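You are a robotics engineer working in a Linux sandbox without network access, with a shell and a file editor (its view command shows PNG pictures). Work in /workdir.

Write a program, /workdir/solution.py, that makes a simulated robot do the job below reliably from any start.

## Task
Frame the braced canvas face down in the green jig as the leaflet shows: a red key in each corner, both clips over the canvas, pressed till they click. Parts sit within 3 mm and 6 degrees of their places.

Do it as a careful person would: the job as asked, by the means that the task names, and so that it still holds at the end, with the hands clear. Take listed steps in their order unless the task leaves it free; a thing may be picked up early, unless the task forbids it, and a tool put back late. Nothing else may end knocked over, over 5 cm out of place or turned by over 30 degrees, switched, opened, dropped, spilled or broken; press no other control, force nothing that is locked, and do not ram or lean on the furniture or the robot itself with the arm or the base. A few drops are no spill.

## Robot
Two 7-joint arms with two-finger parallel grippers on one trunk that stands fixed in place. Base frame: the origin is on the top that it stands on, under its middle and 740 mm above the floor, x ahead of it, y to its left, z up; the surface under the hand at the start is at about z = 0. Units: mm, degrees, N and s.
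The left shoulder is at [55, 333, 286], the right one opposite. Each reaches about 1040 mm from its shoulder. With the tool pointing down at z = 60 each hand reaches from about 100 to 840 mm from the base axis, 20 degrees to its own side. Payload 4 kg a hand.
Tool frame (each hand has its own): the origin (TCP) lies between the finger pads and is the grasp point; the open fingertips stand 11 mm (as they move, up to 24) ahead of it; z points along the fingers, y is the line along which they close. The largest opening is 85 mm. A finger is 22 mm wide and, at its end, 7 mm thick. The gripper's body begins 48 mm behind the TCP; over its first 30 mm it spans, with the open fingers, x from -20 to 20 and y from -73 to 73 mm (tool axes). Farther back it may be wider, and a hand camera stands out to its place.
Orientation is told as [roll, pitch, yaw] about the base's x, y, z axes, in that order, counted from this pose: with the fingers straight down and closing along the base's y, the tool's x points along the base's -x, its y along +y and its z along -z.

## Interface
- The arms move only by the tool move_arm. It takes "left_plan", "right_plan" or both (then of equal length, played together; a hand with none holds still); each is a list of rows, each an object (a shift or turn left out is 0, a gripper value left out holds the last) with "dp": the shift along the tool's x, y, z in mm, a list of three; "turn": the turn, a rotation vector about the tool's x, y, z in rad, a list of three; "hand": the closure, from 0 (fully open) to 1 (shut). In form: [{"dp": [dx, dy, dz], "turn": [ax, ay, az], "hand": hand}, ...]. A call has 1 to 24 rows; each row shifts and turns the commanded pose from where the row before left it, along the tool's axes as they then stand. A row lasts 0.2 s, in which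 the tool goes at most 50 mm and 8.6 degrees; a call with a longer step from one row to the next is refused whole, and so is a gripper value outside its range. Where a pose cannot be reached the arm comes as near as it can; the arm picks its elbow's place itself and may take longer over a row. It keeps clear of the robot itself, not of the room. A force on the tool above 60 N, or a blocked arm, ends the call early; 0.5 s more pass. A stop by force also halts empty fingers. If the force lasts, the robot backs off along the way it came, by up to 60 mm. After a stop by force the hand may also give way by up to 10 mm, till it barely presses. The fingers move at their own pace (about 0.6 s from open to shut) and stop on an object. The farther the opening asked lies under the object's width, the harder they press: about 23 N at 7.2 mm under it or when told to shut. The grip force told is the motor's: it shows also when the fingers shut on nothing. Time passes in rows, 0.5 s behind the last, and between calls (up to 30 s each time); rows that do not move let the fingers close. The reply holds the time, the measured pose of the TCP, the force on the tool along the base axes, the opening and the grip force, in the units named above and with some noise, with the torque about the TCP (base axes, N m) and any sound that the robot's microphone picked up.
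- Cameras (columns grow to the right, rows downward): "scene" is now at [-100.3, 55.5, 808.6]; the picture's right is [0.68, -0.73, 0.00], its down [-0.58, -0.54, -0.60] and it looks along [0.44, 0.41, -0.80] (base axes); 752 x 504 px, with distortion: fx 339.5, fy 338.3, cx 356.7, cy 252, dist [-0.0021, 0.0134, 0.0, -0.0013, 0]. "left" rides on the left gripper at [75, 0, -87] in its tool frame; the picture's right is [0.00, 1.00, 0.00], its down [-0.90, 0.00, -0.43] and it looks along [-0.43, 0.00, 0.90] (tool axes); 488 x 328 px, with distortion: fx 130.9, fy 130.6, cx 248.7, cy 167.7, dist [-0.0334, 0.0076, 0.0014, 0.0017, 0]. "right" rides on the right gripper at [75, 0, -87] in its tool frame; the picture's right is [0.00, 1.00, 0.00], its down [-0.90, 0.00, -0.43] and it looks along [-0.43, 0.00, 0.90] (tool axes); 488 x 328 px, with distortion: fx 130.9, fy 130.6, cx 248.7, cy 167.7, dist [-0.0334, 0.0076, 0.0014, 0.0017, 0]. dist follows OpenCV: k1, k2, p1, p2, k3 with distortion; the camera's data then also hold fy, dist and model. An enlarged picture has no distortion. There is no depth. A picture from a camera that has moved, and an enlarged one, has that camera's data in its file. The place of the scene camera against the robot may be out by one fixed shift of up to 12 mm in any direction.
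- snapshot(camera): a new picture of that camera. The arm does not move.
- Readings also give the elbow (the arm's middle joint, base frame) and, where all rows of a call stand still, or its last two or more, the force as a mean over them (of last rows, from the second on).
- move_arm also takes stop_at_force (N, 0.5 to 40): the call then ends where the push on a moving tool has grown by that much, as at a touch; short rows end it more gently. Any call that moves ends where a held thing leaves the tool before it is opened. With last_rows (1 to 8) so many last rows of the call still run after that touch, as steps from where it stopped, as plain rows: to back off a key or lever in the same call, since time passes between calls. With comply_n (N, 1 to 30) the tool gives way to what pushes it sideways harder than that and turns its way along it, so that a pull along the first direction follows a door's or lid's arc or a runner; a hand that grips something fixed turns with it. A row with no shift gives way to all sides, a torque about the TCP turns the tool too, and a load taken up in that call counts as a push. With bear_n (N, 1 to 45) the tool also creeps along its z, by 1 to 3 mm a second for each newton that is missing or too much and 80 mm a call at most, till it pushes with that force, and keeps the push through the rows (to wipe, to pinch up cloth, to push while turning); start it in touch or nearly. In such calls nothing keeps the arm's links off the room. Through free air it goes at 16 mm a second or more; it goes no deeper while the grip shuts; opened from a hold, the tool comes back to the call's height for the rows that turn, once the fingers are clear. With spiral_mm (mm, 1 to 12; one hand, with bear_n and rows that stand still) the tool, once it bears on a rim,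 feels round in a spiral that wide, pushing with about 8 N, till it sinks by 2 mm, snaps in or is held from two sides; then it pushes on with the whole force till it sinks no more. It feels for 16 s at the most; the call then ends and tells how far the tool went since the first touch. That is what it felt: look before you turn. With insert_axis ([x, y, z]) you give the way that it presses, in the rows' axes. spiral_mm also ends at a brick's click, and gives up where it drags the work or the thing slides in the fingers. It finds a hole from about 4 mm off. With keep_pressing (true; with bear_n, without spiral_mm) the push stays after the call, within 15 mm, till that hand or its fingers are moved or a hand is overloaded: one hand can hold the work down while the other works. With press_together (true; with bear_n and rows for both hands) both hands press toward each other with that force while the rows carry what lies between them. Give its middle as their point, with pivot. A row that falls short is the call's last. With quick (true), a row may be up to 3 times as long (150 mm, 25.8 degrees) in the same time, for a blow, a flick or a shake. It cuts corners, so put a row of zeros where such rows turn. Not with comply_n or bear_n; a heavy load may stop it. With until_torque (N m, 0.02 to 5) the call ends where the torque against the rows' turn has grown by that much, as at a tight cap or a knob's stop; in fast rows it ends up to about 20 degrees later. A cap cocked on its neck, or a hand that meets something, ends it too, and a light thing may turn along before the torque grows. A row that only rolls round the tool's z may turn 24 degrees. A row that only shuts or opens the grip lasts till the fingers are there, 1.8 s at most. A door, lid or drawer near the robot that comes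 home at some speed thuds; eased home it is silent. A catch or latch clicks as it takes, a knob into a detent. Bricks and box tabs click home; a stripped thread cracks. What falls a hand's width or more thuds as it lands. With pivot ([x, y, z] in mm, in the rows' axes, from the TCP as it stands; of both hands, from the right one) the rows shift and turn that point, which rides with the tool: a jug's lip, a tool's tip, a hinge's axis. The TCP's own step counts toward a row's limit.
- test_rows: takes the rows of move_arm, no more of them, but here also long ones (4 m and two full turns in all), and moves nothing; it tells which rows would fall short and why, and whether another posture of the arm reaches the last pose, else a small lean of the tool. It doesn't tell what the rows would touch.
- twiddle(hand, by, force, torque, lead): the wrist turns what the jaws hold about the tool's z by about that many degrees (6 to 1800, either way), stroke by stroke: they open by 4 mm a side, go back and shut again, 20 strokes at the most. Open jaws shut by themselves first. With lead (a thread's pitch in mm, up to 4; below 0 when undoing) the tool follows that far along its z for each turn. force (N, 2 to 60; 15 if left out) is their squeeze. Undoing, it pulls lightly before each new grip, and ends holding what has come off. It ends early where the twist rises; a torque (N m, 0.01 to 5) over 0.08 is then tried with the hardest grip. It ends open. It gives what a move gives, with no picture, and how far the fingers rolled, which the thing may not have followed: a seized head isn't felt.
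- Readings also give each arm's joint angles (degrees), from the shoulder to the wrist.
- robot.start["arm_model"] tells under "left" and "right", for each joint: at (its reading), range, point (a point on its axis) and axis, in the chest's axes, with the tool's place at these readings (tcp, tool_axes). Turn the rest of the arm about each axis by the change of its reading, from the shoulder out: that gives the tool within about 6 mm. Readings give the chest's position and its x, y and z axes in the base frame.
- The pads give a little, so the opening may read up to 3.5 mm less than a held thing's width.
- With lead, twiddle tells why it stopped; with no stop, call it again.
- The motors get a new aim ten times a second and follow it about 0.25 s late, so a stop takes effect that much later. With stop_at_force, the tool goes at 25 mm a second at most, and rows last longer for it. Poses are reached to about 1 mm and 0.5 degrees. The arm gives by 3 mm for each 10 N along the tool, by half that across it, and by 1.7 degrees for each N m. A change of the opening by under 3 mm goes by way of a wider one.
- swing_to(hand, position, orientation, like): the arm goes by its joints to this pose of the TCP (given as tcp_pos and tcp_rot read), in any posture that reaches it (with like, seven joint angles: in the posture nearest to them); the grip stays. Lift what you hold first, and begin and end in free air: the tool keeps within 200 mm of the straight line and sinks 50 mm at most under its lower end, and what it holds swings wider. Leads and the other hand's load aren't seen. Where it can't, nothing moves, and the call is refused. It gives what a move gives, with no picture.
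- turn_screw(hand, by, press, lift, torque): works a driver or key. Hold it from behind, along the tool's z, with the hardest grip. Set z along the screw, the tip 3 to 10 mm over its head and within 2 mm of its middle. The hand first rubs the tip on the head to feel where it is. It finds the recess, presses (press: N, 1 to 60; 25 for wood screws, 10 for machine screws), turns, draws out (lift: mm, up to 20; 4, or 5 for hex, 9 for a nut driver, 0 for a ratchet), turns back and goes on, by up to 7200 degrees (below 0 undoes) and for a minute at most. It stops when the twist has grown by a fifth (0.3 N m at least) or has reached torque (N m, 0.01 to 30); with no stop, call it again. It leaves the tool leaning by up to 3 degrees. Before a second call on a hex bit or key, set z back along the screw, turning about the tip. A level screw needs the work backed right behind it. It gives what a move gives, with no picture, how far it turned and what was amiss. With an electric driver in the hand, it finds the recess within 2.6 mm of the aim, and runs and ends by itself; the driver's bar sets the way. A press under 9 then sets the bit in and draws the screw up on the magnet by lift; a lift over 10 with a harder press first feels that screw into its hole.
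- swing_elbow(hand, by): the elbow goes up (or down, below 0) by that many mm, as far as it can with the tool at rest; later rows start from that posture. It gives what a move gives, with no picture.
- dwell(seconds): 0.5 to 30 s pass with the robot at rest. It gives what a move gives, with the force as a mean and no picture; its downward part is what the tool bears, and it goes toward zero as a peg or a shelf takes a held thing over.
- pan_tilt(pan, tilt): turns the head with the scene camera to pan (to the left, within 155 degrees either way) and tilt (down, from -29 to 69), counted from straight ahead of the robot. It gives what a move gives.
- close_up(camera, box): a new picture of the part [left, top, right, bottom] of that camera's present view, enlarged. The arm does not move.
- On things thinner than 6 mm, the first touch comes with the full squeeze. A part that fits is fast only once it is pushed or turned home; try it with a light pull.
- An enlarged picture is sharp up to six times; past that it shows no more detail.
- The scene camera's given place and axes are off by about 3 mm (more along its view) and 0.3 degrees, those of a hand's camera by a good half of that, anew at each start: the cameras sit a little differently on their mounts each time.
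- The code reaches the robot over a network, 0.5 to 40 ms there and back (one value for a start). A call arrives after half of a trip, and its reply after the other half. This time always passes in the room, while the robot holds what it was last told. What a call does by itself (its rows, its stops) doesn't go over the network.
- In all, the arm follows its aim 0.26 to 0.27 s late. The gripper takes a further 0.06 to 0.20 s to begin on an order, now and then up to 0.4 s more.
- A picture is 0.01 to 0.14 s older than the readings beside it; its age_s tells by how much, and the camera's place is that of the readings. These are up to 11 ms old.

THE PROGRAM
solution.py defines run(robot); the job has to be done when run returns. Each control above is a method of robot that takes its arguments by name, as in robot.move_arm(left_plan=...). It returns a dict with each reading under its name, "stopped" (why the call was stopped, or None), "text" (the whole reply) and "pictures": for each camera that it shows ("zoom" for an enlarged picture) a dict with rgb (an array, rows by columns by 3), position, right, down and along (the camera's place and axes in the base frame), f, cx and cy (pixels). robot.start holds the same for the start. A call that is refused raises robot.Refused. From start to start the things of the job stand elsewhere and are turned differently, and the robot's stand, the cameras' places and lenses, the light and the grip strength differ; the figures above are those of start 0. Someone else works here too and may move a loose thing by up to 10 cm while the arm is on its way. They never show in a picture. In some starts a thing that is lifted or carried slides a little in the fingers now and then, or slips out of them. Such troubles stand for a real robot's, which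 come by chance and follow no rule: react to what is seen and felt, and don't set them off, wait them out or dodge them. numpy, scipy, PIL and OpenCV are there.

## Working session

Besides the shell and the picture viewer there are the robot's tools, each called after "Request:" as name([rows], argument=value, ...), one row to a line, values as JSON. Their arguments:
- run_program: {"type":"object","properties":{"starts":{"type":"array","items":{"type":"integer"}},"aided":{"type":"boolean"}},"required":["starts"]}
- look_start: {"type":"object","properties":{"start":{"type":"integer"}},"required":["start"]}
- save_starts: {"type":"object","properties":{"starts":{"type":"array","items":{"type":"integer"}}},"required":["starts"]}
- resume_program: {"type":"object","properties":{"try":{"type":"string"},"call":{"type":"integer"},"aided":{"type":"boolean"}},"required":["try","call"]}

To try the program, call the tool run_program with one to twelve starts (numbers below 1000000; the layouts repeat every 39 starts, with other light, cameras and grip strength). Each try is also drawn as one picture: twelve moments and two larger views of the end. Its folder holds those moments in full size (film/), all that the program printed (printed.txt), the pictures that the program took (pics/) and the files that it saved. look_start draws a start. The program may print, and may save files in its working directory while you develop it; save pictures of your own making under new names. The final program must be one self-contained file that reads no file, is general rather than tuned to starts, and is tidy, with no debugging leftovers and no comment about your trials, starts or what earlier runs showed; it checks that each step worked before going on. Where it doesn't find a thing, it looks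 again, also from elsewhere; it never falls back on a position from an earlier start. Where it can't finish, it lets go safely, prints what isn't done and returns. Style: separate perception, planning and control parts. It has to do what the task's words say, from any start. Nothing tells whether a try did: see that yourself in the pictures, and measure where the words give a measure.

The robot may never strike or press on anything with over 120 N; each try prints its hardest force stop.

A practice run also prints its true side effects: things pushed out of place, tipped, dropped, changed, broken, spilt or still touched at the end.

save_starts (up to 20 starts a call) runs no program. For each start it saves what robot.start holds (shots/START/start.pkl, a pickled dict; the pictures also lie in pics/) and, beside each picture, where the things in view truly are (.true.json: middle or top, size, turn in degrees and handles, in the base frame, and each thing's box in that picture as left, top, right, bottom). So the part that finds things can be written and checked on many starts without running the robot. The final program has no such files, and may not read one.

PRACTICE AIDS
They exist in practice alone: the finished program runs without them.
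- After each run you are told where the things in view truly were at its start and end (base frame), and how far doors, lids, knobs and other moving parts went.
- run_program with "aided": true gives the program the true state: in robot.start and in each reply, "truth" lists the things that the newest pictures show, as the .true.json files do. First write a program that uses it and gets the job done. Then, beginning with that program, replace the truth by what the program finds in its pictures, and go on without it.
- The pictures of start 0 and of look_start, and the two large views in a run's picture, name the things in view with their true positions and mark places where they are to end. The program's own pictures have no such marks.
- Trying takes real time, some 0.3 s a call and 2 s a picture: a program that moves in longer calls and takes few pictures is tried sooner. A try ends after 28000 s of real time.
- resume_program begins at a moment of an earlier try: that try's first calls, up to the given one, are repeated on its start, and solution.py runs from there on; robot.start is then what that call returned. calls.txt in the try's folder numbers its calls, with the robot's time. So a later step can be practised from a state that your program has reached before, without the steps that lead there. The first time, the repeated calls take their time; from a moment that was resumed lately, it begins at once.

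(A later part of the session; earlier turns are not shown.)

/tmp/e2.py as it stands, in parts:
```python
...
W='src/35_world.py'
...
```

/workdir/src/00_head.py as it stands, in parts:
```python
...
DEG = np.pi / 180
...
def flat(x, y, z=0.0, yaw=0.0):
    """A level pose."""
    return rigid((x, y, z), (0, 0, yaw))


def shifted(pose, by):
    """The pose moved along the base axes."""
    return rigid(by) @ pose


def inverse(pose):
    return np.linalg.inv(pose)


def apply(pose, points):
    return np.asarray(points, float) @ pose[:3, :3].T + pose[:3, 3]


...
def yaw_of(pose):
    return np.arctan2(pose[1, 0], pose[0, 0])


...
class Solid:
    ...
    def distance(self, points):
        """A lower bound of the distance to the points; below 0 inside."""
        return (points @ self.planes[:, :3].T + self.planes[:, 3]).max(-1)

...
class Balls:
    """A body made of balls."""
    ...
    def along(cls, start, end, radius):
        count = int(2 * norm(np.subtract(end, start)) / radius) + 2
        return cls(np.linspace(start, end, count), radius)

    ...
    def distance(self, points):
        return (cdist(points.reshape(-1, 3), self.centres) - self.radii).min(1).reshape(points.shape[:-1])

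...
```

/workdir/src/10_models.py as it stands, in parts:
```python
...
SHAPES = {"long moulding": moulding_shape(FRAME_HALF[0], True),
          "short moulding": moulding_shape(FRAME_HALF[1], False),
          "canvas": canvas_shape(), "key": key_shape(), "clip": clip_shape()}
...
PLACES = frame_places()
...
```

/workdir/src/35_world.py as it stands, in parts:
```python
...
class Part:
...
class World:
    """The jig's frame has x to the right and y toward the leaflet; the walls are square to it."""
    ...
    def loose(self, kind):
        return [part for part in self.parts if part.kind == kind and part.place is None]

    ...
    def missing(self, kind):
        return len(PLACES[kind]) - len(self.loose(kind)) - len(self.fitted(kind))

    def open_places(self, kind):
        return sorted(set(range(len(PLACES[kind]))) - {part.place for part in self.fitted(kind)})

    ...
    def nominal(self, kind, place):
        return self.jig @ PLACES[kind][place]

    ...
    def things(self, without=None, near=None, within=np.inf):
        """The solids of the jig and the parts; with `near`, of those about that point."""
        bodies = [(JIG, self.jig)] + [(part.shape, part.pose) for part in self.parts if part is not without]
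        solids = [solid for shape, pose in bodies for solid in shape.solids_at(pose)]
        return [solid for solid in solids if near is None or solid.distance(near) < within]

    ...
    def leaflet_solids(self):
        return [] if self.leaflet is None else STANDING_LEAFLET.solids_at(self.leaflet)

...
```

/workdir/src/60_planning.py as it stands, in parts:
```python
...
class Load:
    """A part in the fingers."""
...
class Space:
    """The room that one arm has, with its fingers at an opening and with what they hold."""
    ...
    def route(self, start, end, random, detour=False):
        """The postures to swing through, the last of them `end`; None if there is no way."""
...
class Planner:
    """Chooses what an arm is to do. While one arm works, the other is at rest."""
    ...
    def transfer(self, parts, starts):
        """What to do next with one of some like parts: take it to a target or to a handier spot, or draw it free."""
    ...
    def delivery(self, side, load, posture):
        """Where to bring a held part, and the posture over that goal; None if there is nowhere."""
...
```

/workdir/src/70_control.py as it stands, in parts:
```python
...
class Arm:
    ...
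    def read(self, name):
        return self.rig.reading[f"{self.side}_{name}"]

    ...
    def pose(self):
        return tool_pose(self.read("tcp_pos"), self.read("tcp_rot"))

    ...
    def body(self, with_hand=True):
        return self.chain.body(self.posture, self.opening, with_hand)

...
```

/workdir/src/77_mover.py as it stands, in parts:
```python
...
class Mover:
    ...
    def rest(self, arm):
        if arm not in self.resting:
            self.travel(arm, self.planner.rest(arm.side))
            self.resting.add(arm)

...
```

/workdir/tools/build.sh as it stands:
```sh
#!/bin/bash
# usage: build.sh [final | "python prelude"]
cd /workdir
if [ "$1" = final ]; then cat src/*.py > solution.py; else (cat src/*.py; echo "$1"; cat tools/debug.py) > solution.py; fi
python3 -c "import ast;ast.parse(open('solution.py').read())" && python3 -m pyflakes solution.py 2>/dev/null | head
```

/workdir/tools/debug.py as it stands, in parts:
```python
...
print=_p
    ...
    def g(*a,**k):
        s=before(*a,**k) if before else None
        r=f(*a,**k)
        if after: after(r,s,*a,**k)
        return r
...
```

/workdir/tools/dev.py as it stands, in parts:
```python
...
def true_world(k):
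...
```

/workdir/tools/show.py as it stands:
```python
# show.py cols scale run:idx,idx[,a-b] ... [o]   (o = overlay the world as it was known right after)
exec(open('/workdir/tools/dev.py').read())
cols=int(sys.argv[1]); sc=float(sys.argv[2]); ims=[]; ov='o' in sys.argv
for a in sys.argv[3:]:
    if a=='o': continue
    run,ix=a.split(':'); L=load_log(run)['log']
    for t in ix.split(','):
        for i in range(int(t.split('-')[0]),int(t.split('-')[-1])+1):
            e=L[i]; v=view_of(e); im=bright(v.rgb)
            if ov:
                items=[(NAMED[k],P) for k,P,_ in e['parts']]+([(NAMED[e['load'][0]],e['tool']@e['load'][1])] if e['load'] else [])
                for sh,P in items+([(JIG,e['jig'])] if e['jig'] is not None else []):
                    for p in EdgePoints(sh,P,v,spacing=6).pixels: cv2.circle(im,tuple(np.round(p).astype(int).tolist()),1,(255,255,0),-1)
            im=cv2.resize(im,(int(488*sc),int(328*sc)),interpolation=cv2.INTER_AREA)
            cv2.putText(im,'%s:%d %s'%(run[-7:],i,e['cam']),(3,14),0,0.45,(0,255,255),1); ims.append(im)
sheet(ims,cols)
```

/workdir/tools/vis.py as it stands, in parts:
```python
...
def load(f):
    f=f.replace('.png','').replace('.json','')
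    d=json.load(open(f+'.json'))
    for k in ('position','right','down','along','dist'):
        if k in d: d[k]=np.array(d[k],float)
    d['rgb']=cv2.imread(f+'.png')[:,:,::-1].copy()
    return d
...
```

```bash
cd /workdir && cat > tools/stress.py <<'E'
exec(open('/workdir/tools/dev.py').read())
import os
if not os.path.exists('/tmp/worlds.pkl'):
    out=[]
    for k in range(20):
        w,C,q=true_world(k); out.append((w.jig,w.leaflet,[(p.kind,inverse(w.jig)@p.pose) for p in w.parts],C,q))
    pickle.dump(out,open('/tmp/worlds.pkl','wb'))
WS=pickle.load(open('/tmp/worlds.pkl','rb'))
POOL={kind:[P for W in WS for k,P in W[2] if k==kind or (SHAPES[kind].small and SHAPES[k].small)] for kind in PLACES}
def synth(seed):
    r=np.random.default_rng(seed); jig,leaf,_,C,q=WS[r.integers(20)]
    w=World(); w.jig,w.leaflet=jig,leaf; w.left,w.back,w.front=-600,445,-375
    fix=[Balls.along((x,y,0),(x,y,30),46) for x,y in ((60,330),(60,-330),(0,0))]+w.leaflet_solids()
    for kind in PLACES:
        while w.missing(kind):
            sh=SHAPES[kind]; P=POOL[kind][r.integers(len(POOL[kind]))]
            P=jig@shifted(P,(*r.normal(0,25 if sh.small else 12,2),0))@flat(0,0,0,r.uniform(-np.pi,np.pi) if sh.small else r.normal(0,0.06))
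            pts=apply(P,sh.skin); loc=apply(inverse(jig),pts)
            if loc[:,0].min()<-585 or min(b.distance(pts).min() for b in w.things())<5 or min(b.distance(pts).min() for b in fix)<14: continue
            w.parts.append(Part(kind,sh,P))
    return w,C,{k:v.copy() for k,v in q.items()}
def play(w,C,q,tag,verbose=False):
    P=Planner(w,C); notes=[]; bad=False
    def go(side,end,load=None,opening=50):
        o='left' if side=='right' else 'right'
        r=Space(w,C[side],C[o].body(q[o]),opening,load).route(q[side],end,P.random)
        q[side]=end; return r is not None
    for s in C: go(s,P.rest(s))
    cur=None
    for kind in PLACES:
        n=0
        while w.loose(kind):
            n+=1; t0=time.time()
            tr=P.transfer(w.loose(kind),{s:(q[s],0 if s==cur else 1) for s in C}); t1=time.time()-t0
            if tr is None or n>12:
                notes.append('FAIL %s %s %s open %s'%('loop' if tr else 'noplan',kind,[(*p.pose[:2,3].round().astype(int).tolist(),round(yaw_of(p.pose)/DEG)) for p in w.loose(kind)],w.open_places(kind)))
                pickle.dump((w.jig,w.leaflet,[(p.kind,p.pose,p.place) for p in w.parts],C,q),open('/tmp/fail_%s_%s.pkl'%(tag,kind[:4]),'wb'))
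                for p,i in zip(w.loose(kind),w.open_places(kind)): p.pose,p.place=w.nominal(kind,i),i
                break
            ok=[go(cur,P.rest(cur)) if cur not in (None,tr.side) else True]
            cur=tr.side; ok.append(go(cur,tr.posture)); load=Load(tr.part,tr.grasp,inverse(tr.grasp.tool),tr.goal); g=tr.goal
            if tr.grasp.width:
                w.parts.remove(tr.part); g,put=P.delivery(cur,load,q[cur]); ok.append(go(cur,put,load,tr.grasp.width)); w.parts.append(tr.part)
            else: notes.append('drag %s'%kind[:4])
            if not all(ok): notes.append('NOROUTE %s %s %s %s'%(kind,cur,tr.part.pose[:2,3].round(),ok))
            if t1>30: notes.append('slow %s %.0f'%(kind[:4],t1))
            if verbose: print(kind,cur,tr.part.pose[:2,3].round(),'->',g.place,g.pose[:2,3].round(),'w %.0f lean %.0f gc %.1f'%(tr.grasp.width,np.degrees(np.arcsin(tr.grasp.tool[2,0])),tr.grasp.cost),ok,'%.0fs'%t1)
            tr.part.pose=g.pose; tr.part.place=g.place; tr.part.wear+=0.3
    return notes
if __name__=='__main__' and len(sys.argv)>2 and sys.argv[1].isdigit():
    for seed in range(int(sys.argv[1]),int(sys.argv[2])):
        w,C,q=synth(seed); t0=time.time()
        try: notes=play(w,C,q,seed)
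        except Exception as e: notes=['CRASH %r'%e]
        print(seed,w.jig[:2,3].round(),'%.0fs'%(time.time()-t0),*notes,sep=' | ',flush=True)
E
rm -f /tmp/worlds.pkl; (OMP_NUM_THREADS=1 OPENBLAS_NUM_THREADS=1 nohup nice python3 tools/stress.py 0 120 > /tmp/stress0.txt 2>&1 &); tools/build.sh "LIMIT=1300"
```

```text
(no output)
```

Request:
run_program(starts=[42,45,43,49,57,58,44,54])

```text
start 42: the program ran to its end; ended at 1091 s after 418 calls; force stops 0; side effects: none; picture: runs/020_start42/film.png
truly, at the start (base frame, mm): long frame moulding middle [302.0, 198.0, 15.0], turned -14.0 degrees; butterfly key middle [266.0, 489.0, 8.0], turned 46.0 degrees; short frame moulding middle [380.0, -176.0, 11.0], turned -178.0 degrees; long frame moulding middle [300.0, 283.0, 15.0], turned 0.0 degrees; butterfly key middle [135.0, 87.0, 8.0], turned 164.0 degrees; short frame moulding middle [321.0, -249.0, 11.0], turned -174.0 degrees; butterfly key middle [297.0, 408.0, 8.0], turned 65.0 degrees; braced canvas middle [326.0, -420.0, 8.0], turned 9.0 degrees; canvas clip middle [135.0, 341.0, 8.0], turned -154.0 degrees; canvas clip middle [377.0, 434.0, 8.0], turned 20.0 degrees; picture frame leaflet middle [605.0, -46.0, 133.0], turned -88.0 degrees
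truly, at the end (base frame, mm): long frame moulding middle [216.0, 1.0, 27.0], turned -90.0 degrees; butterfly key middle [377.0, 107.0, 26.0], turned -45.0 degrees; short frame moulding middle [295.0, -103.0, 23.0], turned 0.0 degrees; butterfly key middle [60.0, 405.0, 8.0], turned 47.0 degrees; long frame moulding middle [374.0, 0.0, 27.0], turned 90.0 degrees; butterfly key middle [213.0, -106.0, 26.0], turned 135.0 degrees; short frame moulding middle [295.0, 104.0, 23.0], turned 180.0 degrees; butterfly key middle [213.0, 108.0, 26.0], turned 45.0 degrees; braced canvas middle [326.0, -420.0, 8.0], turned 9.0 degrees; canvas clip middle [135.0, 341.0, 8.0], turned -154.0 degrees; canvas clip middle [377.0, 434.0, 8.0], turned 20.0 degrees
[1082|416] Giving up: a key is not where it was seen
[1091|418] Not fitted: 1 x key, 1 x canvas, 2 x clip
[1091|418] END real 1681 cpu 433 pics 192 fitted 7

start 45: the program ran to its end; ended at 613 s after 353 calls; force stops 0; side effects: none; picture: runs/020_start45/film.png
truly, at the start (base frame, mm): long frame moulding middle [197.0, 559.0, 15.0], turned 176.0 degrees; butterfly key middle [295.0, 760.0, 8.0], turned -10.0 degrees; short frame moulding middle [177.0, 162.0, 11.0], turned 180.0 degrees; butterfly key middle [61.0, 703.0, 8.0], turned 158.0 degrees; long frame moulding middle [276.0, 677.0, 15.0], turned -16.0 degrees; butterfly key middle [48.0, 792.0, 8.0], turned -62.0 degrees; short frame moulding middle [275.0, 77.0, 11.0], turned 170.0 degrees; butterfly key middle [345.0, 796.0, 8.0], turned -134.0 degrees; braced canvas middle [265.0, -63.0, 8.0], turned -12.0 degrees; canvas clip middle [290.0, 829.0, 8.0], turned 26.0 degrees; canvas clip middle [9.0, 630.0, 8.0], turned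 -141.0 degrees; picture frame leaflet middle [542.0, 345.0, 133.0], turned -99.0 degrees; square pot rim middle [180.0, -213.0, 9.0], turned -90.0 degrees; grooved post middle [214.0, -319.0, 79.0], turned 180.0 degrees
truly, at the end (base frame, mm): long frame moulding middle [323.0, 350.0, 27.0], turned 90.0 degrees; butterfly key middle [327.0, 457.0, 26.0], turned -46.0 degrees; short frame moulding middle [245.0, 246.0, 23.0], turned 0.0 degrees; butterfly key middle [164.0, 242.0, 26.0], turned 135.0 degrees; long frame moulding middle [167.0, 349.0, 27.0], turned -90.0 degrees; butterfly key middle [164.0, 456.0, 26.0], turned -135.0 degrees; short frame moulding middle [245.0, 454.0, 23.0], turned -180.0 degrees; butterfly key middle [327.0, 243.0, 26.0], turned -135.0 degrees; braced canvas middle [246.0, 349.0, 26.0], turned 90.0 degrees; canvas clip middle [312.0, 350.0, 42.0], turned 90.0 degrees; canvas clip middle [178.0, 349.0, 42.0], turned -90.0 degrees
[ 612|353] The frame is finished.
[ 612|353] END real 910 cpu 148 pics 151 fitted 11

start 43: the program ran to its end; ended at 653 s after 416 calls; force stops 0; side effects: none; picture: runs/020_start43/film.png
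truly, at the start (base frame, mm): long frame moulding middle [520.0, 351.0, 15.0], turned -65.0 degrees; butterfly key middle [474.0, 726.0, 8.0], turned -143.0 degrees; short frame moulding middle [138.0, 131.0, 11.0], turned -48.0 degrees; butterfly key middle [565.0, 477.0, 8.0], turned -41.0 degrees; long frame moulding middle [335.0, 579.0, 15.0], turned -123.0 degrees; butterfly key middle [619.0, 456.0, 8.0], turned -164.0 degrees; short frame moulding middle [155.0, 3.0, 11.0], turned 140.0 degrees; butterfly key middle [221.0, 430.0, 8.0], turned 171.0 degrees; braced canvas middle [125.0, -140.0, 8.0], turned -39.0 degrees; canvas clip middle [190.0, 336.0, 8.0], turned -42.0 degrees; canvas clip middle [722.0, 395.0, 8.0], turned -96.0 degrees; picture frame leaflet middle [558.0, 30.0, 133.0], turned -131.0 degrees
truly, at the end (base frame, mm): long frame moulding middle [406.0, 160.0, 27.0], turned 45.0 degrees; butterfly key middle [368.0, 350.0, 26.0], turned 178.0 degrees; short frame moulding middle [277.0, 142.0, 23.0], turned -45.0 degrees; long frame moulding middle [295.0, 272.0, 27.0], turned -135.0 degrees; butterfly key middle [332.0, 82.0, 26.0], turned -180.0 degrees; short frame moulding middle [424.0, 289.0, 23.0], turned 135.0 degrees; butterfly key middle [217.0, 198.0, 26.0], turned -88.0 degrees; braced canvas middle [349.0, 217.0, 26.0], turned 45.0 degrees; canvas clip middle [302.0, 264.0, 42.0], turned -135.0 degrees; canvas clip middle [398.0, 168.0, 42.0], turned 45.0 degrees
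[ 653|416] The frame is finished.
[ 653|416] END real 1087 cpu 175 pics 195 fitted 11

start 49: the program ran to its end; ended at 600 s after 353 calls; force stops 0; side effects: none; picture: runs/020_start49/film.png
truly, at the start (base frame, mm): long frame moulding middle [302.0, 276.0, 15.0], turned 1.0 degrees; butterfly key middle [289.0, 159.0, 8.0], turned -154.0 degrees; short frame moulding middle [178.0, -218.0, 11.0], turned 177.0 degrees; butterfly key middle [345.0, 355.0, 8.0], turned 171.0 degrees; long frame moulding middle [340.0, 528.0, 15.0], turned -167.0 degrees; butterfly key middle [177.0, 184.0, 8.0], turned -161.0 degrees; short frame moulding middle [245.0, -293.0, 11.0], turned -176.0 degrees; butterfly key middle [495.0, 332.0, 8.0], turned -64.0 degrees; braced canvas middle [255.0, -408.0, 8.0], turned -176.0 degrees; canvas clip middle [226.0, 349.0, 8.0], turned 170.0 degrees; canvas clip middle [281.0, 365.0, 8.0], turned 15.0 degrees; picture frame leaflet middle [585.0, 46.0, 133.0], turned -101.0 degrees
truly, at the end (base frame, mm): long frame moulding middle [216.0, -1.0, 27.0], turned -90.0 degrees; butterfly key middle [213.0, -108.0, 26.0], turned 135.0 degrees; short frame moulding middle [295.0, 103.0, 23.0], turned -180.0 degrees; butterfly key middle [376.0, 106.0, 26.0], turned 135.0 degrees; long frame moulding middle [373.0, -1.0, 27.0], turned 90.0 degrees; short frame moulding middle [294.0, -105.0, 23.0], turned 0.0 degrees; butterfly key middle [376.0, -108.0, 26.0], turned -136.0 degrees; braced canvas middle [294.0, -1.0, 26.0], turned -90.0 degrees; canvas clip middle [362.0, -1.0, 42.0], turned 90.0 degrees; canvas clip middle [227.0, -1.0, 42.0], turned -90.0 degrees
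[ 600|353] The frame is finished.
[ 600|353] END real 919 cpu 148 pics 145 fitted 11

start 57: the program ran to its end; ended at 516 s after 318 calls; force stops 0; side effects: none; picture: runs/020_start57/film.png
truly, at the start (base frame, mm): long frame moulding middle [508.0, 356.0, 15.0], turned -44.0 degrees; butterfly key middle [381.0, 509.0, 8.0], turned 142.0 degrees; short frame moulding middle [187.0, 111.0, 11.0], turned 136.0 degrees; butterfly key middle [645.0, 403.0, 8.0], turned -47.0 degrees; long frame moulding middle [558.0, 411.0, 15.0], turned -43.0 degrees; butterfly key middle [670.0, 589.0, 8.0], turned -171.0 degrees; short frame moulding middle [138.0, -20.0, 11.0], turned 138.0 degrees; butterfly key middle [566.0, 578.0, 8.0], turned 177.0 degrees; braced canvas middle [103.0, -139.0, 8.0], turned -46.0 degrees; canvas clip middle [227.0, 398.0, 8.0], turned 91.0 degrees; canvas clip middle [437.0, 637.0, 8.0], turned -157.0 degrees; picture frame leaflet middle [561.0, 60.0, 133.0], turned -138.0 degrees
truly, at the end (base frame, mm): long frame moulding middle [406.0, 160.0, 27.0], turned 45.0 degrees; butterfly key middle [333.0, 82.0, 26.0], turned 0.0 degrees; short frame moulding middle [277.0, 142.0, 23.0], turned -45.0 degrees; butterfly key middle [483.0, 235.0, 26.0], turned -88.0 degrees; long frame moulding middle [294.0, 271.0, 27.0], turned -135.0 degrees; butterfly key middle [216.0, 198.0, 26.0], turned -88.0 degrees; short frame moulding middle [423.0, 290.0, 23.0], turned 135.0 degrees; butterfly key middle [368.0, 350.0, 26.0], turned -177.0 degrees; braced canvas middle [349.0, 217.0, 26.0], turned 45.0 degrees; canvas clip middle [302.0, 263.0, 42.0], turned -135.0 degrees; canvas clip middle [398.0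, 168.0, 42.0], turned 45.0 degrees
[ 516|318] The frame is finished.
[ 516|318] END real 772 cpu 108 pics 136 fitted 11

start 58: the program ran to its end; ended at 824 s after 383 calls; force stops 0; side effects: none; picture: runs/020_start58/film.png
truly, at the start (base frame, mm): long frame moulding middle [295.0, 111.0, 15.0], turned 1.0 degrees; butterfly key middle [280.0, 60.0, 8.0], turned -148.0 degrees; short frame moulding middle [385.0, -312.0, 11.0], turned 179.0 degrees; butterfly key middle [68.0, 179.0, 8.0], turned -111.0 degrees; long frame moulding middle [244.0, 186.0, 15.0], turned -3.0 degrees; butterfly key middle [193.0, 400.0, 8.0], turned 157.0 degrees; short frame moulding middle [326.0, -381.0, 11.0], turned 180.0 degrees; butterfly key middle [176.0, 267.0, 8.0], turned -178.0 degrees; braced canvas middle [307.0, -507.0, 8.0], turned 170.0 degrees; canvas clip middle [117.0, -14.0, 8.0], turned 62.0 degrees; canvas clip middle [461.0, 306.0, 8.0], turned -33.0 degrees; picture frame leaflet middle [609.0, -30.0, 133.0], turned -88.0 degrees; grooved post middle [264.0, -769.0, 79.0], turned 180.0 degrees; square pot rim middle [230.0, -663.0, 9.0], turned -90.0 degrees; grooved post middle [206.0, -769.0, 79.0], turned 180.0 degrees; grooved post middle [264.0, -827.0, 79.0], turned 180.0 degrees
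truly, at the end (base frame, mm): long frame moulding middle [216.0, -99.0, 27.0], turned -90.0 degrees; butterfly key middle [213.0, 9.0, 41.0], turned -111.0 degrees; short frame moulding middle [295.0, 4.0, 23.0], turned 180.0 degrees; long frame moulding middle [373.0, -100.0, 27.0], turned 90.0 degrees; butterfly key middle [376.0, -207.0, 26.0], turned 44.0 degrees; short frame moulding middle [294.0, -203.0, 23.0], turned 0.0 degrees; butterfly key middle [377.0, 7.0, 26.0], turned 134.0 degrees; braced canvas middle [307.0, -507.0, 8.0], turned 170.0 degrees; canvas clip middle [117.0, -14.0, 8.0], turned 62.0 degrees; canvas clip middle [461.0, 306.0, 8.0], turned -33.0 degrees
[ 811|382] Giving up: a key is nowhere to be seen
[ 824|383] Not fitted: 1 x key, 1 x canvas, 2 x clip
[ 824|383] END real 1508 cpu 401 pics 172 fitted 7

start 44: the program ran to its end; ended at 1505 s after 437 calls; force stops 0; side effects: none; picture: runs/020_start44/film.png
truly, at the start (base frame, mm): long frame moulding middle [365.0, 487.0, 15.0], turned 0.0 degrees; short frame moulding middle [257.0, 107.0, 11.0], turned -1.0 degrees; butterfly key middle [310.0, 808.0, 8.0], turned -139.0 degrees; long frame moulding middle [306.0, 620.0, 15.0], turned -160.0 degrees; butterfly key middle [94.0, 604.0, 8.0], turned 168.0 degrees; short frame moulding middle [203.0, 19.0, 11.0], turned -174.0 degrees; butterfly key middle [140.0, 733.0, 8.0], turned 58.0 degrees; braced canvas middle [325.0, -121.0, 8.0], turned 6.0 degrees; canvas clip middle [76.0, 440.0, 8.0], turned -31.0 degrees; canvas clip middle [191.0, 749.0, 8.0], turned 159.0 degrees; picture frame leaflet middle [560.0, 218.0, 133.0], turned -87.0 degrees; square pot rim middle [230.0, -263.0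, 9.0], turned -90.0 degrees
truly, at the end (base frame, mm): long frame moulding middle [217.0, 300.0, 27.0], turned -90.0 degrees; short frame moulding middle [280.0, 129.0, 11.0], turned 1.0 degrees; butterfly key middle [310.0, 808.0, 8.0], turned -139.0 degrees; long frame moulding middle [374.0, 299.0, 27.0], turned 90.0 degrees; butterfly key middle [94.0, 604.0, 8.0], turned 168.0 degrees; short frame moulding middle [295.0, 196.0, 23.0], turned 0.0 degrees; butterfly key middle [140.0, 733.0, 8.0], turned 58.0 degrees; braced canvas middle [325.0, -121.0, 8.0], turned 6.0 degrees; canvas clip middle [76.0, 440.0, 8.0], turned -31.0 degrees; canvas clip middle [191.0, 749.0, 8.0], turned 159.0 degrees
[1473|435] Giving up: a short moulding is nowhere to be seen
[1505|437] Not fitted: 1 x short moulding, 4 x key, 1 x canvas, 2 x clip
[1505|437] END real 2456 cpu 992 pics 250 fitted 3

start 54: the program ran to its end; ended at 627 s after 368 calls; force stops 0; side effects: none; picture: runs/020_start54/film.png
truly, at the start (base frame, mm): long frame moulding middle [195.0, 519.0, 15.0], turned -4.0 degrees; butterfly key middle [147.0, 613.0, 8.0], turned 49.0 degrees; short frame moulding middle [100.0, 110.0, 11.0], turned -9.0 degrees; butterfly key middle [306.0, 818.0, 8.0], turned 61.0 degrees; long frame moulding middle [300.0, 583.0, 15.0], turned 0.0 degrees; butterfly key middle [67.0, 700.0, 8.0], turned 87.0 degrees; short frame moulding middle [177.0, 20.0, 11.0], turned 3.0 degrees; butterfly key middle [466.0, 681.0, 8.0], turned 39.0 degrees; braced canvas middle [203.0, -98.0, 8.0], turned 10.0 degrees; canvas clip middle [66.0, 627.0, 8.0], turned 130.0 degrees; canvas clip middle [289.0, 734.0, 8.0], turned -12.0 degrees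; picture frame leaflet middle [536.0, 220.0, 133.0], turned -97.0 degrees
truly, at the end (base frame, mm): long frame moulding middle [216.0, 299.0, 27.0], turned -90.0 degrees; butterfly key middle [377.0, 192.0, 26.0], turned -135.0 degrees; short frame moulding middle [295.0, 403.0, 23.0], turned -180.0 degrees; butterfly key middle [213.0, 407.0, 26.0], turned 44.0 degrees; long frame moulding middle [374.0, 300.0, 27.0], turned 90.0 degrees; butterfly key middle [214.0, 192.0, 26.0], turned 135.0 degrees; short frame moulding middle [296.0, 196.0, 23.0], turned 0.0 degrees; butterfly key middle [377.0, 407.0, 26.0], turned -45.0 degrees; braced canvas middle [295.0, 299.0, 26.0], turned 90.0 degrees; canvas clip middle [363.0, 300.0, 42.0], turned 90.0 degrees; canvas clip middle [227.0, 300.0, 42.0], turned -87.0 degrees
[ 627|368] The frame is finished.
[ 627|368] END real 1008 cpu 188 pics 169 fitted 11
```

```bash
cd /workdir; grep -n "FITTED key 3" runs/020_start42/trace.txt | head -1; awk '/FITTED key 3/{f=1} f' runs/020_start42/trace.txt | cut -c1-170 | head -24; echo ----44; awk '/FITTED short/{f=1} f' runs/020_start44/trace.txt | cut -c1-190 | head -50
```

```text
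80:[ 348|205] FITTED key 3 (-0.7 -0.1 0.0|0.0) 79
[ 348|205] FITTED key 3 (-0.7 -0.1 0.0|0.0) 79
[ 348|205] PLAN key left (60.3 405.1 0.0|46.2) -> None (143.4 439.6 0.0|46.2) lean 60 gc 5.0 open 0 cost 8.8 20.5s
[ 381|207] Setback: a key is not where it was seen
[ 401|217] see [172.5 477.4   0. ] 177 left 85
[ 405|219] see [ 65.2 411.6   0. ] 12 left 86
[ 405|221]   rec key OK (60.2 405.2 0.0|48.6) d (0.2 -0.3 0.0|-3.2) 0.84:0.84 alt 0.55 0.25 [87]
[ 405|221] FOUND True 11 cpu 8
[ 405|221] PLAN key left (60.2 405.2 0.0|48.6) -> None (150.2 405.2 0.0|48.6) lean 60 gc 5.0 open 0 cost 7.7 14.1s
[ 430|222] Setback: a key is not where it was seen
[ 448|232] see [172.5 477.4   0. ] 177 left 93
[ 452|234] see [ 65.2 411.6   0. ] 12 left 94
[ 452|236]   rec key OK (59.7 405.5 0.0|48.4) d (0.4 -0.4 0.0|-3.2) 0.84:0.84 alt 0.55 0.24 [95]
[ 452|236] FOUND True 11 cpu 6
[ 452|236] PLAN key left (59.7 405.5 0.0|48.4) -> None (149.7 405.5 0.0|48.4) lean 60 gc 5.0 open 0 cost 7.7 13.3s
[ 476|237] Setback: a key is not where it was seen
[ 494|247] see [172.5 477.4   0. ] 177 left 101
[ 497|249] see [ 65.2 411.6   0. ] 12 left 102
[ 497|251]   rec key OK (59.9 405.1 0.0|48.7) d (0.2 -0.0 0.0|-3.0) 0.84:0.84 alt 0.55 0.24 [103]
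[ 497|251] FOUND True 11 cpu 6
[ 497|251] PLAN key left (59.9 405.1 0.0|48.7) -> None (149.9 405.1 0.0|48.7) lean 60 gc 5.0 open 0 cost 7.7 12.3s
[ 520|252] Setback: a key is not where it was seen
[ 538|262] see [172.5 477.4   0. ] 177 left 109
[ 542|264] see [ 65.2 411.6   0. ] 12 left 110
[ 542|266]   rec key OK (59.3 405.3 0.0|48.7) d (-0.1 0.3 0.0|-2.9) 0.84:0.84 alt 0.55 0.22 [111]
----44
[ 904|315] FITTED short moulding 1 (-0.1 -0.7 0.0|-0.2) 181
[ 904|320]   rec short moulding NO (277.8 127.0 0.5|-175.9) d (0.1 0.0 0.5|-0.1) 0.55:0.27  182..186
[ 904|321]   rec short moulding NO (278.3 131.4 0.1|-179.1) d (-0.7 -4.4 0.1|-3.3) 0.55:0.33  [187]
[ 955|337] see [278. 127.  22.] 2 right 199
[ 979|342] see [322.7 687.3   0. ] 80 left 202
[1002|348] see [42.2 21.5  0. ] 13 left 206
[1036|350] see [ 47.8 388.2   0. ] 3 left 207
[1067|352] see [532.1 868.5   0. ] 14 left 208
[1067|353] see [700.9 271.2   0. ] 66 None 209
[1067|353]   route 3 0.5s
[1096|356] see [-64.9 -11.6   0. ] 3 left 209
[1130|359] see [ 126.5 -359.9    0. ] 4 left 210
[1130|360] FOUND False 10 cpu 216
[1166|362] see [295.8 406.7  34. ] 2 left 211
[1166|365]   rec short moulding NO (302.6 410.0 11.4|-179.4) d (-6.8 -3.3 -0.6|0.7) 0.24:0.31 0.27  [211, 212, 213]
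[1172|366] see [295.8 406.7  34. ] 2 left 214
[1172|369]   rec short moulding NO (296.1 406.7 12.5|179.9) d (-0.3 -0.1 0.5|0.0) 0.22:0.33 0.26  [214, 215, 216]
[1184|373]   rec short moulding NO (304.9 419.1 12.0|-179.9) d (-9.0 -12.4 0.0|0.2) 0.39:0.16  [218]
[1190|374] see [255.7 355.8   0. ] 213 left 219
[1199|382] see [ 17.4 476.8   0. ] 159 left 226
[1216|387] see [ 23.7 191.9   0. ] 137 left 229
[1229|390] see [ 306.7 -252.4    0. ] 182 left 230
[1229|393]   route 3 0.2s
[1244|396] see [515.  789.1   0. ] 134 left 233
[1265|402] see [  0.9 822.8   0. ] 84 left 237
[1265|404]   route 3 0.3s
[1293|407] see [ 515.8 -111.9    0. ] 108 left 239
[1293|410]   route 3 0.3s
[1318|413] see [657.9 485.3   0. ] 143 left 242
[1342|417] see [-55.6 336.    0. ] 11 left 244
[1378|421] see [ -33.7 -225.9    0. ] 72 right 245
[1402|425] see [608.1 579.2   0. ] 1 left 247
[1402|426]   route 3 0.3s
[1429|429] see [-64.9   4.4   0. ] 1 left 248
[1437|430] see [   3.8 -358.4    0. ] 3 left 248
[1437|431]   route 3 0.3s
[1473|434] see [ 672.9 -327.1    0. ] 55 left 249
[1473|435] FOUND False 10 cpu 218
[1473|435] Giving up: a short moulding is nowhere to be seen
[1505|437] Not fitted: 1 x short moulding, 4 x key, 1 x canvas, 2 x clip
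[1505|437] END real 2456 cpu 992 pics 250 fitted 3
```

```bash
cd /workdir && tail -n 62 runs/020_start58/trace.txt | cut -c1-175 | grep -v "] see"; grep -v "s$" /tmp/stress0.txt | cut -c1-220; wc -l /tmp/stress0.txt
```

```text
[ 414|235] PLAN key left (194.5 400.6 0.0|-22.5) -> None (443.2 87.5 0.0|-90.2) lean -24 gc 4.5 open 30 cost 8.6 3.2s
[ 414|235]   route None 5.3s
[ 414|235] Setback: the right arm finds no free way
[ 414|235] PLAN key left (194.5 400.6 0.0|-22.5) -> None (443.2 87.5 0.0|-90.2) lean -24 gc 4.5 open 30 cost 8.9 3.6s
[ 414|235]   route None 6.0s
[ 414|235] Setback: the right arm finds no free way
[ 414|235] PLAN key left (194.5 400.6 0.0|-22.5) -> None (443.2 87.5 0.0|-90.2) lean -24 gc 4.5 open 30 cost 9.2 5.0s
[ 414|235]   route None 8.3s
[ 414|235] Setback: the right arm finds no free way
[ 414|235] PLAN key left (194.5 400.6 0.0|-22.5) -> None (443.2 87.5 0.0|-90.2) lean -24 gc 4.5 open 30 cost 9.5 3.0s
[ 414|235]   route 4 0.6s
[ 464|242]   rec key OK (192.4 399.9 0.0|-23.2) d (-1.7 -1.5 0.0|-0.7) 0.77:0.77 alt 0.39 0.43 [109]
[ 469|245]   grip 12.0 F 44 err [-0.1 -0.   0.3]
[ 474|248]   inhand key 0.60:0.60 (0.2 -0.0 0.2|-0.1 -0.0 -0.1) [110]
[ 481|250]   lower left -0.5 part-seat (-1.2 -0.4 -0.5|-0.2 -0.1 0.1) F [0.5 1.1 1. ]
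[ 484|252] PLAN key left (443.2 87.5 0.0|-90.2) -> 0 (375.3 -207.1 18.5|-135.4) lean 0 gc 0.0 open 40 cost 2.1 1.4s
[ 491|255]   rec key OK (442.8 88.6 0.0|-90.3) d (-1.1 -0.4 0.0|-0.0) 0.85:0.85 alt 0.47 0.18 [111]
[ 496|258]   grip 22.0 F 44 err [ 0.4  0.1 -0.4]
[ 501|261]   inhand key 0.91:0.91 (0.2 -0.0 -0.2|-0.0 0.2 0.0) [112]
[ 501|262]   frame (0.0 -0.4 0.0|0.2) (-0.4 -1.6 0.0|-0.2) (0.0 -0.3 0.0|0.1) (-0.0 0.2 0.0|0.0) [113]
[ 507|265]   lower left 0.1 part-seat (0.1 -0.1 0.1|0.1 -0.0 0.1) F [-2.4  2.5  7.3]
[ 514|270]   press 0.1 F [-0.9  2.6  6.9]
[ 516|272]   key seen True [114]
[ 516|272] FITTED key 0 (-0.3 0.4 0.0|-0.1) 114
[ 581|303]   route 4 0.7s
[ 599|309]   route None 0.7s
[ 599|309]   route 5 0.7s
[ 638|320] FOUND False 10 cpu 57
[ 638|320]   key seen False []
[ 649|322]   key seen False [138]
[ 653|324]   key seen False [139]
[ 659|328]   key seen False [141]
[ 708|354]   route 4 0.8s
[ 723|359]   route 3 0.6s
[ 811|382] FOUND False 10 cpu 85
[ 811|382] Giving up: a key is nowhere to be seen
[ 824|383] Not fitted: 1 x key, 1 x canvas, 2 x clip
[ 824|383] END real 1508 cpu 401 pics 172 fitted 7
4 | [295. 400.] | 104s | slow clip 36
20 | [295. -50.] | 85s | drag key | slow key 49
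33 | [295. -50.] | 80s | drag shor | slow shor 63
44 | [295.   0.] | 44s | drag long
68 | [ 295. -100.] | 85s | drag long | slow long 71
83 /tmp/stress0.txt
```

```bash
cd /workdir && awk '/FITTED short moulding 0/{exit} 1' runs/020_start58/trace.txt | tail -0; awk '/FITTED short/{n++} n>=2' runs/020_start58/trace.txt | cut -c1-165 | head -44; echo ---44; grep -v "] see" runs/020_start44/trace.txt | cut -c1-165 | awk '/FITTED short/{exit} 1' | tail -62
```

```text
[ 211|145] FITTED short moulding 1 (-0.0 0.1 0.0|0.1) 78
[ 211|145] PLAN key right (177.2 267.8 0.0|1.5) -> 1 (376.8 6.2 18.5|-45.4) lean 12 gc 0.7 open 40 cost 1.9 1.9s
[ 220|148]   rec key OK (175.8 267.0 0.0|2.2) d (-1.4 -0.8 0.0|0.6) 0.83:0.83 alt 0.42 0.13 [79]
[ 226|151]   grip 22.0 F 44 err [-0.7 -0.1  0.2]
[ 230|154]   inhand key 0.76:0.76 (0.3 0.1 0.6|0.1 -0.1 -0.1) [80]
[ 230|155]   frame (0.2 -0.2 0.0|0.2) (-0.1 -0.3 0.0|-0.3) (-0.1 -0.6 0.0|0.1) (-0.0 0.1 0.0|0.1) [81]
[ 236|158]   lower left 0.0 part-seat (-0.6 -0.2 0.0|-0.4 0.0 0.1) F [-1.  -0.2  0.4]
[ 242|163]   press 0.1 F [ 0.4 -0.1  0.6]
[ 244|165]   key seen False [82]
[ 250|166] see [376.8   7.   33.5] 1 right 83
[ 250|167]   key seen True [83]
[ 250|167] FITTED key 1 (0.1 0.5 0.0|-0.1) 83
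[ 250|167] PLAN key right (69.5 179.6 0.0|68.6) -> 2 (213.0 7.6 18.5|44.9) lean -12 gc 0.7 open 40 cost 1.3 1.8s
[ 255|170]   rec key OK (67.8 178.7 0.0|68.8) d (-1.5 1.2 0.0|0.2) 0.82:0.82 alt 0.53 0.13 [84]
[ 260|173]   grip 22.1 F 44 err [-1.1 -0.1 -0.1]
[ 264|176]   inhand key 0.85:0.85 (0.2 0.2 0.1|0.2 0.0 -0.1) [85]
[ 264|177]   frame (0.0 -0.4 0.0|0.2) (-0.1 -0.3 0.0|-0.3) (0.0 -0.3 0.0|0.1) (-0.0 0.1 0.0|0.1) [86]
[ 271|181]   lower left -0.0 part-seat (0.1 0.1 -0.0|0.2 0.0 0.2) F [-0.5 -0.5  1.7]
[ 278|186]   press 0.1 F [-0.3  0.   1.5]
[ 279|188]   key seen True [87]
[ 279|188] FITTED key 2 (0.2 -0.3 0.0|-179.9) 87
[ 279|188] PLAN key right (280.1 59.2 0.0|32.5) -> None (363.3 127.8 0.0|44.8) lean 12 gc 7.3 open 40 cost 7.9 16.6s
[ 299|191]   rec key OK (279.7 59.2 0.0|32.2) d (-0.3 0.3 0.0|-0.3) 0.88:0.88 alt 0.52 0.15 [88]
[ 305|194] STOPPED move_arm stopped in row 2 (right hand): the held thing left the tool; the commanded pose is now the measured one [array([275.9,  67.7,  39.8])]
[ 306|195] Setback: the fingers closed to 0 mm at a key
[ 308|196] PLAN key right (279.7 59.2 0.0|32.2) -> None (363.3 127.8 0.0|44.8) lean 12 gc 7.3 open 40 cost 8.0 15.7s
[ 325|198]   rec key OK (268.6 59.9 0.0|32.4) d (-9.1 6.5 0.0|0.2) 0.87:0.87 alt 0.50 0.16 [89]
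[ 330|201]   grip 20.7 F 44 err [0.5 0.1 1.1]
[ 332|202] STOPPED move_arm stopped in row 6 (right hand): the held thing left the tool; the commanded pose is now the measured one [array([265.2,  66.1, 111.6])]
[ 332|202] Setback: stopped in row 6 (right hand): the held thing left the tool; the commanded pose is now the measured one
[ 344|210] FOUND False 10 cpu 4
[ 355|219] see [ 139.7 -523.2    0. ] 170 right 102
[ 371|224] see [133.5 435.6   0. ] 91 right 105
[ 383|227] see [-26.5   1.5   0. ] 12 right 106
[ 383|228]   route 3 1.3s
[ 397|231] see [-56.1 -45.1   0. ] 3 right 107
[ 397|232]   route None 6.6s
[ 414|234] see [ 36.5 389.2   0. ] 2 right 108
[ 414|235]   route None 5.1s
[ 414|235]   route None 4.9s
[ 414|235]   route None 4.9s
[ 414|235] see [688.7 157.2   0. ] 23 None 109
[ 414|235]   route None 6.8s
[ 414|235]   route None 8.2s
---44
[ 199|103] mount (-1.1 -0.9 -0.8|-0.1 -0.2 -0.0) score 0.90 jig (295.2 299.6 0.0|-90.0) 56..62
[ 199|103] PLAN long moulding right (79.4 160.2 0.0|-135.1) -> 0 (214.1 299.9 12.0|-90.1) lean 0 gc 0.0 open 52 cost 2.2 0.5s
[ 208|108]   rec long moulding OK (79.7 160.5 -0.5|-135.0) d (-0.5 0.0 -0.5|0.1) 0.91:0.78 0.78  [63, 64, 65]
[ 214|111]   grip 33.9 F 40 err [-0.1 -0.1  0.2]
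[ 220|116]   inhand long moulding 0.85:0.79 (-0.1 0.3 0.7|0.2 -0.1 -0.2) [66, 67]
[ 227|119]   lower left -0.6 part-seat (0.3 -0.0 -0.6|0.1 -0.2 -0.1) F [0.1 0.2 0.7]
[ 231|124]   rec long moulding OK (213.5 299.9 10.3|-90.3) d (-0.0 -0.6 -1.7|-0.2) 0.82:0.82  [68, 69, 70]
[ 231|124] FITTED long moulding 0 (-0.0 -0.6 0.0|-0.2) 70
[ 231|124] PLAN short moulding right (254.9 102.7 0.0|-0.7) -> 1 (295.4 192.9 12.0|-0.1) lean 0 gc 0.0 open 52 cost 0.7 1.4s
[ 238|129]   rec short moulding OK (256.7 103.5 -0.6|-0.6) d (1.7 0.9 -0.6|0.1) 0.95:0.82 0.80  [71, 72, 73]
[ 244|132]   grip 34.0 F 40 err [ 0.4 -0.2  0.2]
[ 248|134] STOPPED swing_to stopped (right hand): the held thing left the tool; the commanded pose is now the measured one [array([295.4, 192.5, 106.9])]
[ 248|134] Setback: stopped (right hand): the held thing left the tool; the commanded pose is now the measured one
[ 248|138]   rec short moulding NO (277.6 127.5 0.4|-176.3) d (-0.0 0.0 0.4|0.0) 0.54:0.25  [74, 75, 76, 77]
[ 248|139]   rec short moulding NO (278.1 131.0 -0.0|-178.9) d (-0.7 -3.5 -0.0|-2.6) 0.54:0.32  [78]
[ 248|139]   rec short moulding NO (277.6 127.5 0.4|-176.3) d (-0.0 1.7 0.4|-0.0) 0.54:0.25  [74, 75, 76, 77]
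[ 248|140]   rec short moulding NO (278.1 131.0 -0.0|-178.9) d (-0.7 -1.7 -0.0|-2.6) 0.54:0.32  [79]
[ 248|140]   rec short moulding NO (219.2 38.2 20.1|-174.1 t25) d (-7.1 2.6 -2.3|0.4 t2) 0.69:0.18  [74, 75, 76, 77]
[ 248|141]   rec short moulding NO (218.8 38.3 20.2|-174.7 t25) d (-6.7 2.5 -2.1|0.2 t2) 0.61:0.24  [80]
[ 248|141]   rec short moulding NO (277.6 127.5 0.4|-176.3) d (-0.4 2.1 0.4|0.2) 0.54:0.25  [74, 75, 76, 77]
[ 248|142]   rec short moulding NO (278.1 131.0 -0.0|-178.9) d (-1.1 -1.4 -0.0|-2.4) 0.54:0.33  [81]
[ 248|142]   rec short moulding NO (277.6 127.5 0.4|-176.3) d (-0.4 2.1 0.4|0.2) 0.54:0.25  [74, 75, 76, 77]
[ 248|143]   rec short moulding NO (278.1 131.0 -0.0|-178.9) d (-1.1 -1.4 -0.0|-2.4) 0.54:0.32  [82]
[ 261|146]   rec short moulding NO (184.1 276.9 26.2|89.4 t27) d (-3.3 1.7 0.7|-0.9 t1) 0.51:  74..84
[ 261|148]   rec short moulding NO (182.8 285.9 26.8|90.1 t25) d (5.8 2.6 1.7|-1.0 t2) 0.68:0.00  [85, 86]
[ 261|148]   rec short moulding NO (183.9 272.1 28.2|-90.1 t27) d (1.7 -1.4 0.6|0.0) 0.48:  74..84
[ 261|148]   rec short moulding NO (183.6 273.5 28.7|-89.3 t27) d (-5.4 -2.7 1.0|3.3 t1) 0.50:  74..84
[ 261|150]   rec short moulding NO (182.3 269.9 28.9|-89.7 t26) d (-1.8 -3.6 1.8|2.7 t2) 0.58:-0.04 -0.02  [87, 88]
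[ 261|150]   rec short moulding NO (183.6 273.5 28.7|-89.3 t27) d (-5.4 -2.7 1.0|3.3 t1) 0.50:  74..84
[ 261|150]   rec short moulding NO (184.1 276.7 26.2|89.4 t27) d (3.6 0.2 -0.0|-1.6 t1) 0.51:  74..84
[ 261|150]   rec short moulding NO (183.9 272.1 28.2|-90.0 t27) d (2.1 -1.3 0.5|0.0) 0.48:  74..84
[ 261|150]   rec short moulding NO (184.1 276.7 26.3|89.4 t27) d (-3.2 1.7 0.7|-0.9 t1) 0.51:  74..84
[ 261|150]   rec short moulding NO (183.8 271.7 28.3|-90.1 t27) d (4.4 -1.8 0.8|0.0) 0.48:  74..84
[ 331|162] FOUND False 10 cpu 77
[ 331|169]   rec short moulding NO (211.5 38.1 22.0|-174.5) d (-0.3 -0.1 -0.0|0.0) 0.67:  95..101
[ 331|171]   rec short moulding NO (212.5 38.1 22.0|-174.5) d (-1.3 -0.0 0.0|-0.0) 0.45:-0.05 0.40  [102, 103]
[ 331|171]   rec short moulding NO (211.3 38.0 21.9|-174.5) d (-5.2 -4.1 -0.1|-0.7) 0.67:  95..101
[ 331|173]   rec short moulding NO (211.4 37.9 21.9|-174.5) d (-5.2 -4.0 -0.1|-0.7) 0.48:-0.05 0.54  [104, 105]
[ 331|173]   rec short moulding NO (281.1 131.5 -0.0|-178.8) d (0.2 0.0 -0.0|-0.0) 0.52:0.32  95..101
[ 331|175]   rec short moulding NO (281.6 131.4 0.2|-178.9) d (-0.3 0.2 0.2|-0.1) 0.48:0.04 0.31  [106, 107]
[ 348|181]   rec short moulding NO (211.3 38.0 21.9|-174.5) d (-0.2 -0.1 -0.1|-0.0) 0.57:  95..112
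[ 348|181]   rec short moulding NO (200.2 37.0 21.9|-174.4) d (-0.9 0.0 -0.1|0.0) 0.57:  95..112
[ 529|211] FOUND False 10 cpu 161
[ 529|213]   rec short moulding NO (295.4 390.3 11.8|-179.8) d (0.4 16.4 -0.2|0.3) 0.41:  [129, 130]
[ 553|218]   rec short moulding NO (289.1 404.6 11.0|-180.0) d (6.7 2.1 -1.0|0.1) 0.26:0.32 0.28  [131, 132, 133]
[ 559|222]   rec short moulding NO (280.8 424.9 12.1|-180.0) d (15.1 -18.2 0.1|0.1) 0.36:-0.03 0.22  [134, 135, 136]
[ 565|226]   rec short moulding NO (304.8 419.0 12.0|-179.8) d (-9.0 -12.4 -0.0|0.3) 0.40:0.16  [138]
[ 570|230]   rec short moulding NO (284.6 179.0 12.8|-0.1) d (-10.9 -13.9 0.8|0.0) 0.41:0.24 0.02  [139, 140, 141]
[ 576|234]   rec short moulding NO (286.9 174.8 12.2|0.0) d (-8.5 -18.1 0.2|0.1) 0.42:0.04 -0.01  [142, 143, 144]
[ 584|239]   rec short moulding NO (300.4 187.8 12.0|-0.1) d (5.0 -5.1 0.0|-0.0) 0.16:-0.01 0.39  [146, 147]
[ 629|258]   route 3 0.6s
[ 695|272]   route 3 0.1s
[ 770|282]   route 3 0.6s
[ 807|286]   route 3 8.6s
[ 844|290] FOUND False 10 cpu 217
[ 844|290] PLAN short moulding left (200.7 21.3 0.0|-174.6) -> 1 (295.4 192.9 12.0|-0.1) lean 0 gc 0.0 open 52 cost 1.6 1.2s
[ 875|296]   rec short moulding OK (202.3 21.8 -0.4|-174.6) d (-1.6 -0.4 -0.4|-0.0) 0.87:0.80 0.80  [174, 175, 176]
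[ 881|299]   grip 33.9 F 40 err [-1.1 -0.  -0.2]
[ 890|303]   inhand short moulding 0.87:0.71 (0.3 -0.1 1.9|-0.0 -0.4 0.0) [177, 178]
[ 896|307]   lower left -0.5 part-seat (-0.2 -0.1 -0.5|0.2 0.2 -0.2) F [ 0.1 -0.6 -0.6]
[ 901|310]   lower left 0.2 part-seat (-0.2 -0.4 0.2|0.1 0.2 -0.1) F [-0.2  0.3 -0.6]
[ 904|315]   rec short moulding OK (295.4 192.2 11.4|-0.3) d (-0.1 -0.7 -0.6|-0.2) 0.94:0.77 0.81  [179, 180, 181]
```

```bash
cd /workdir && python3 tools/show.py 3 0.85 020_start44:78,106,107 020_start58:88,89,138,139,141,92
```

```text
(no output)
```

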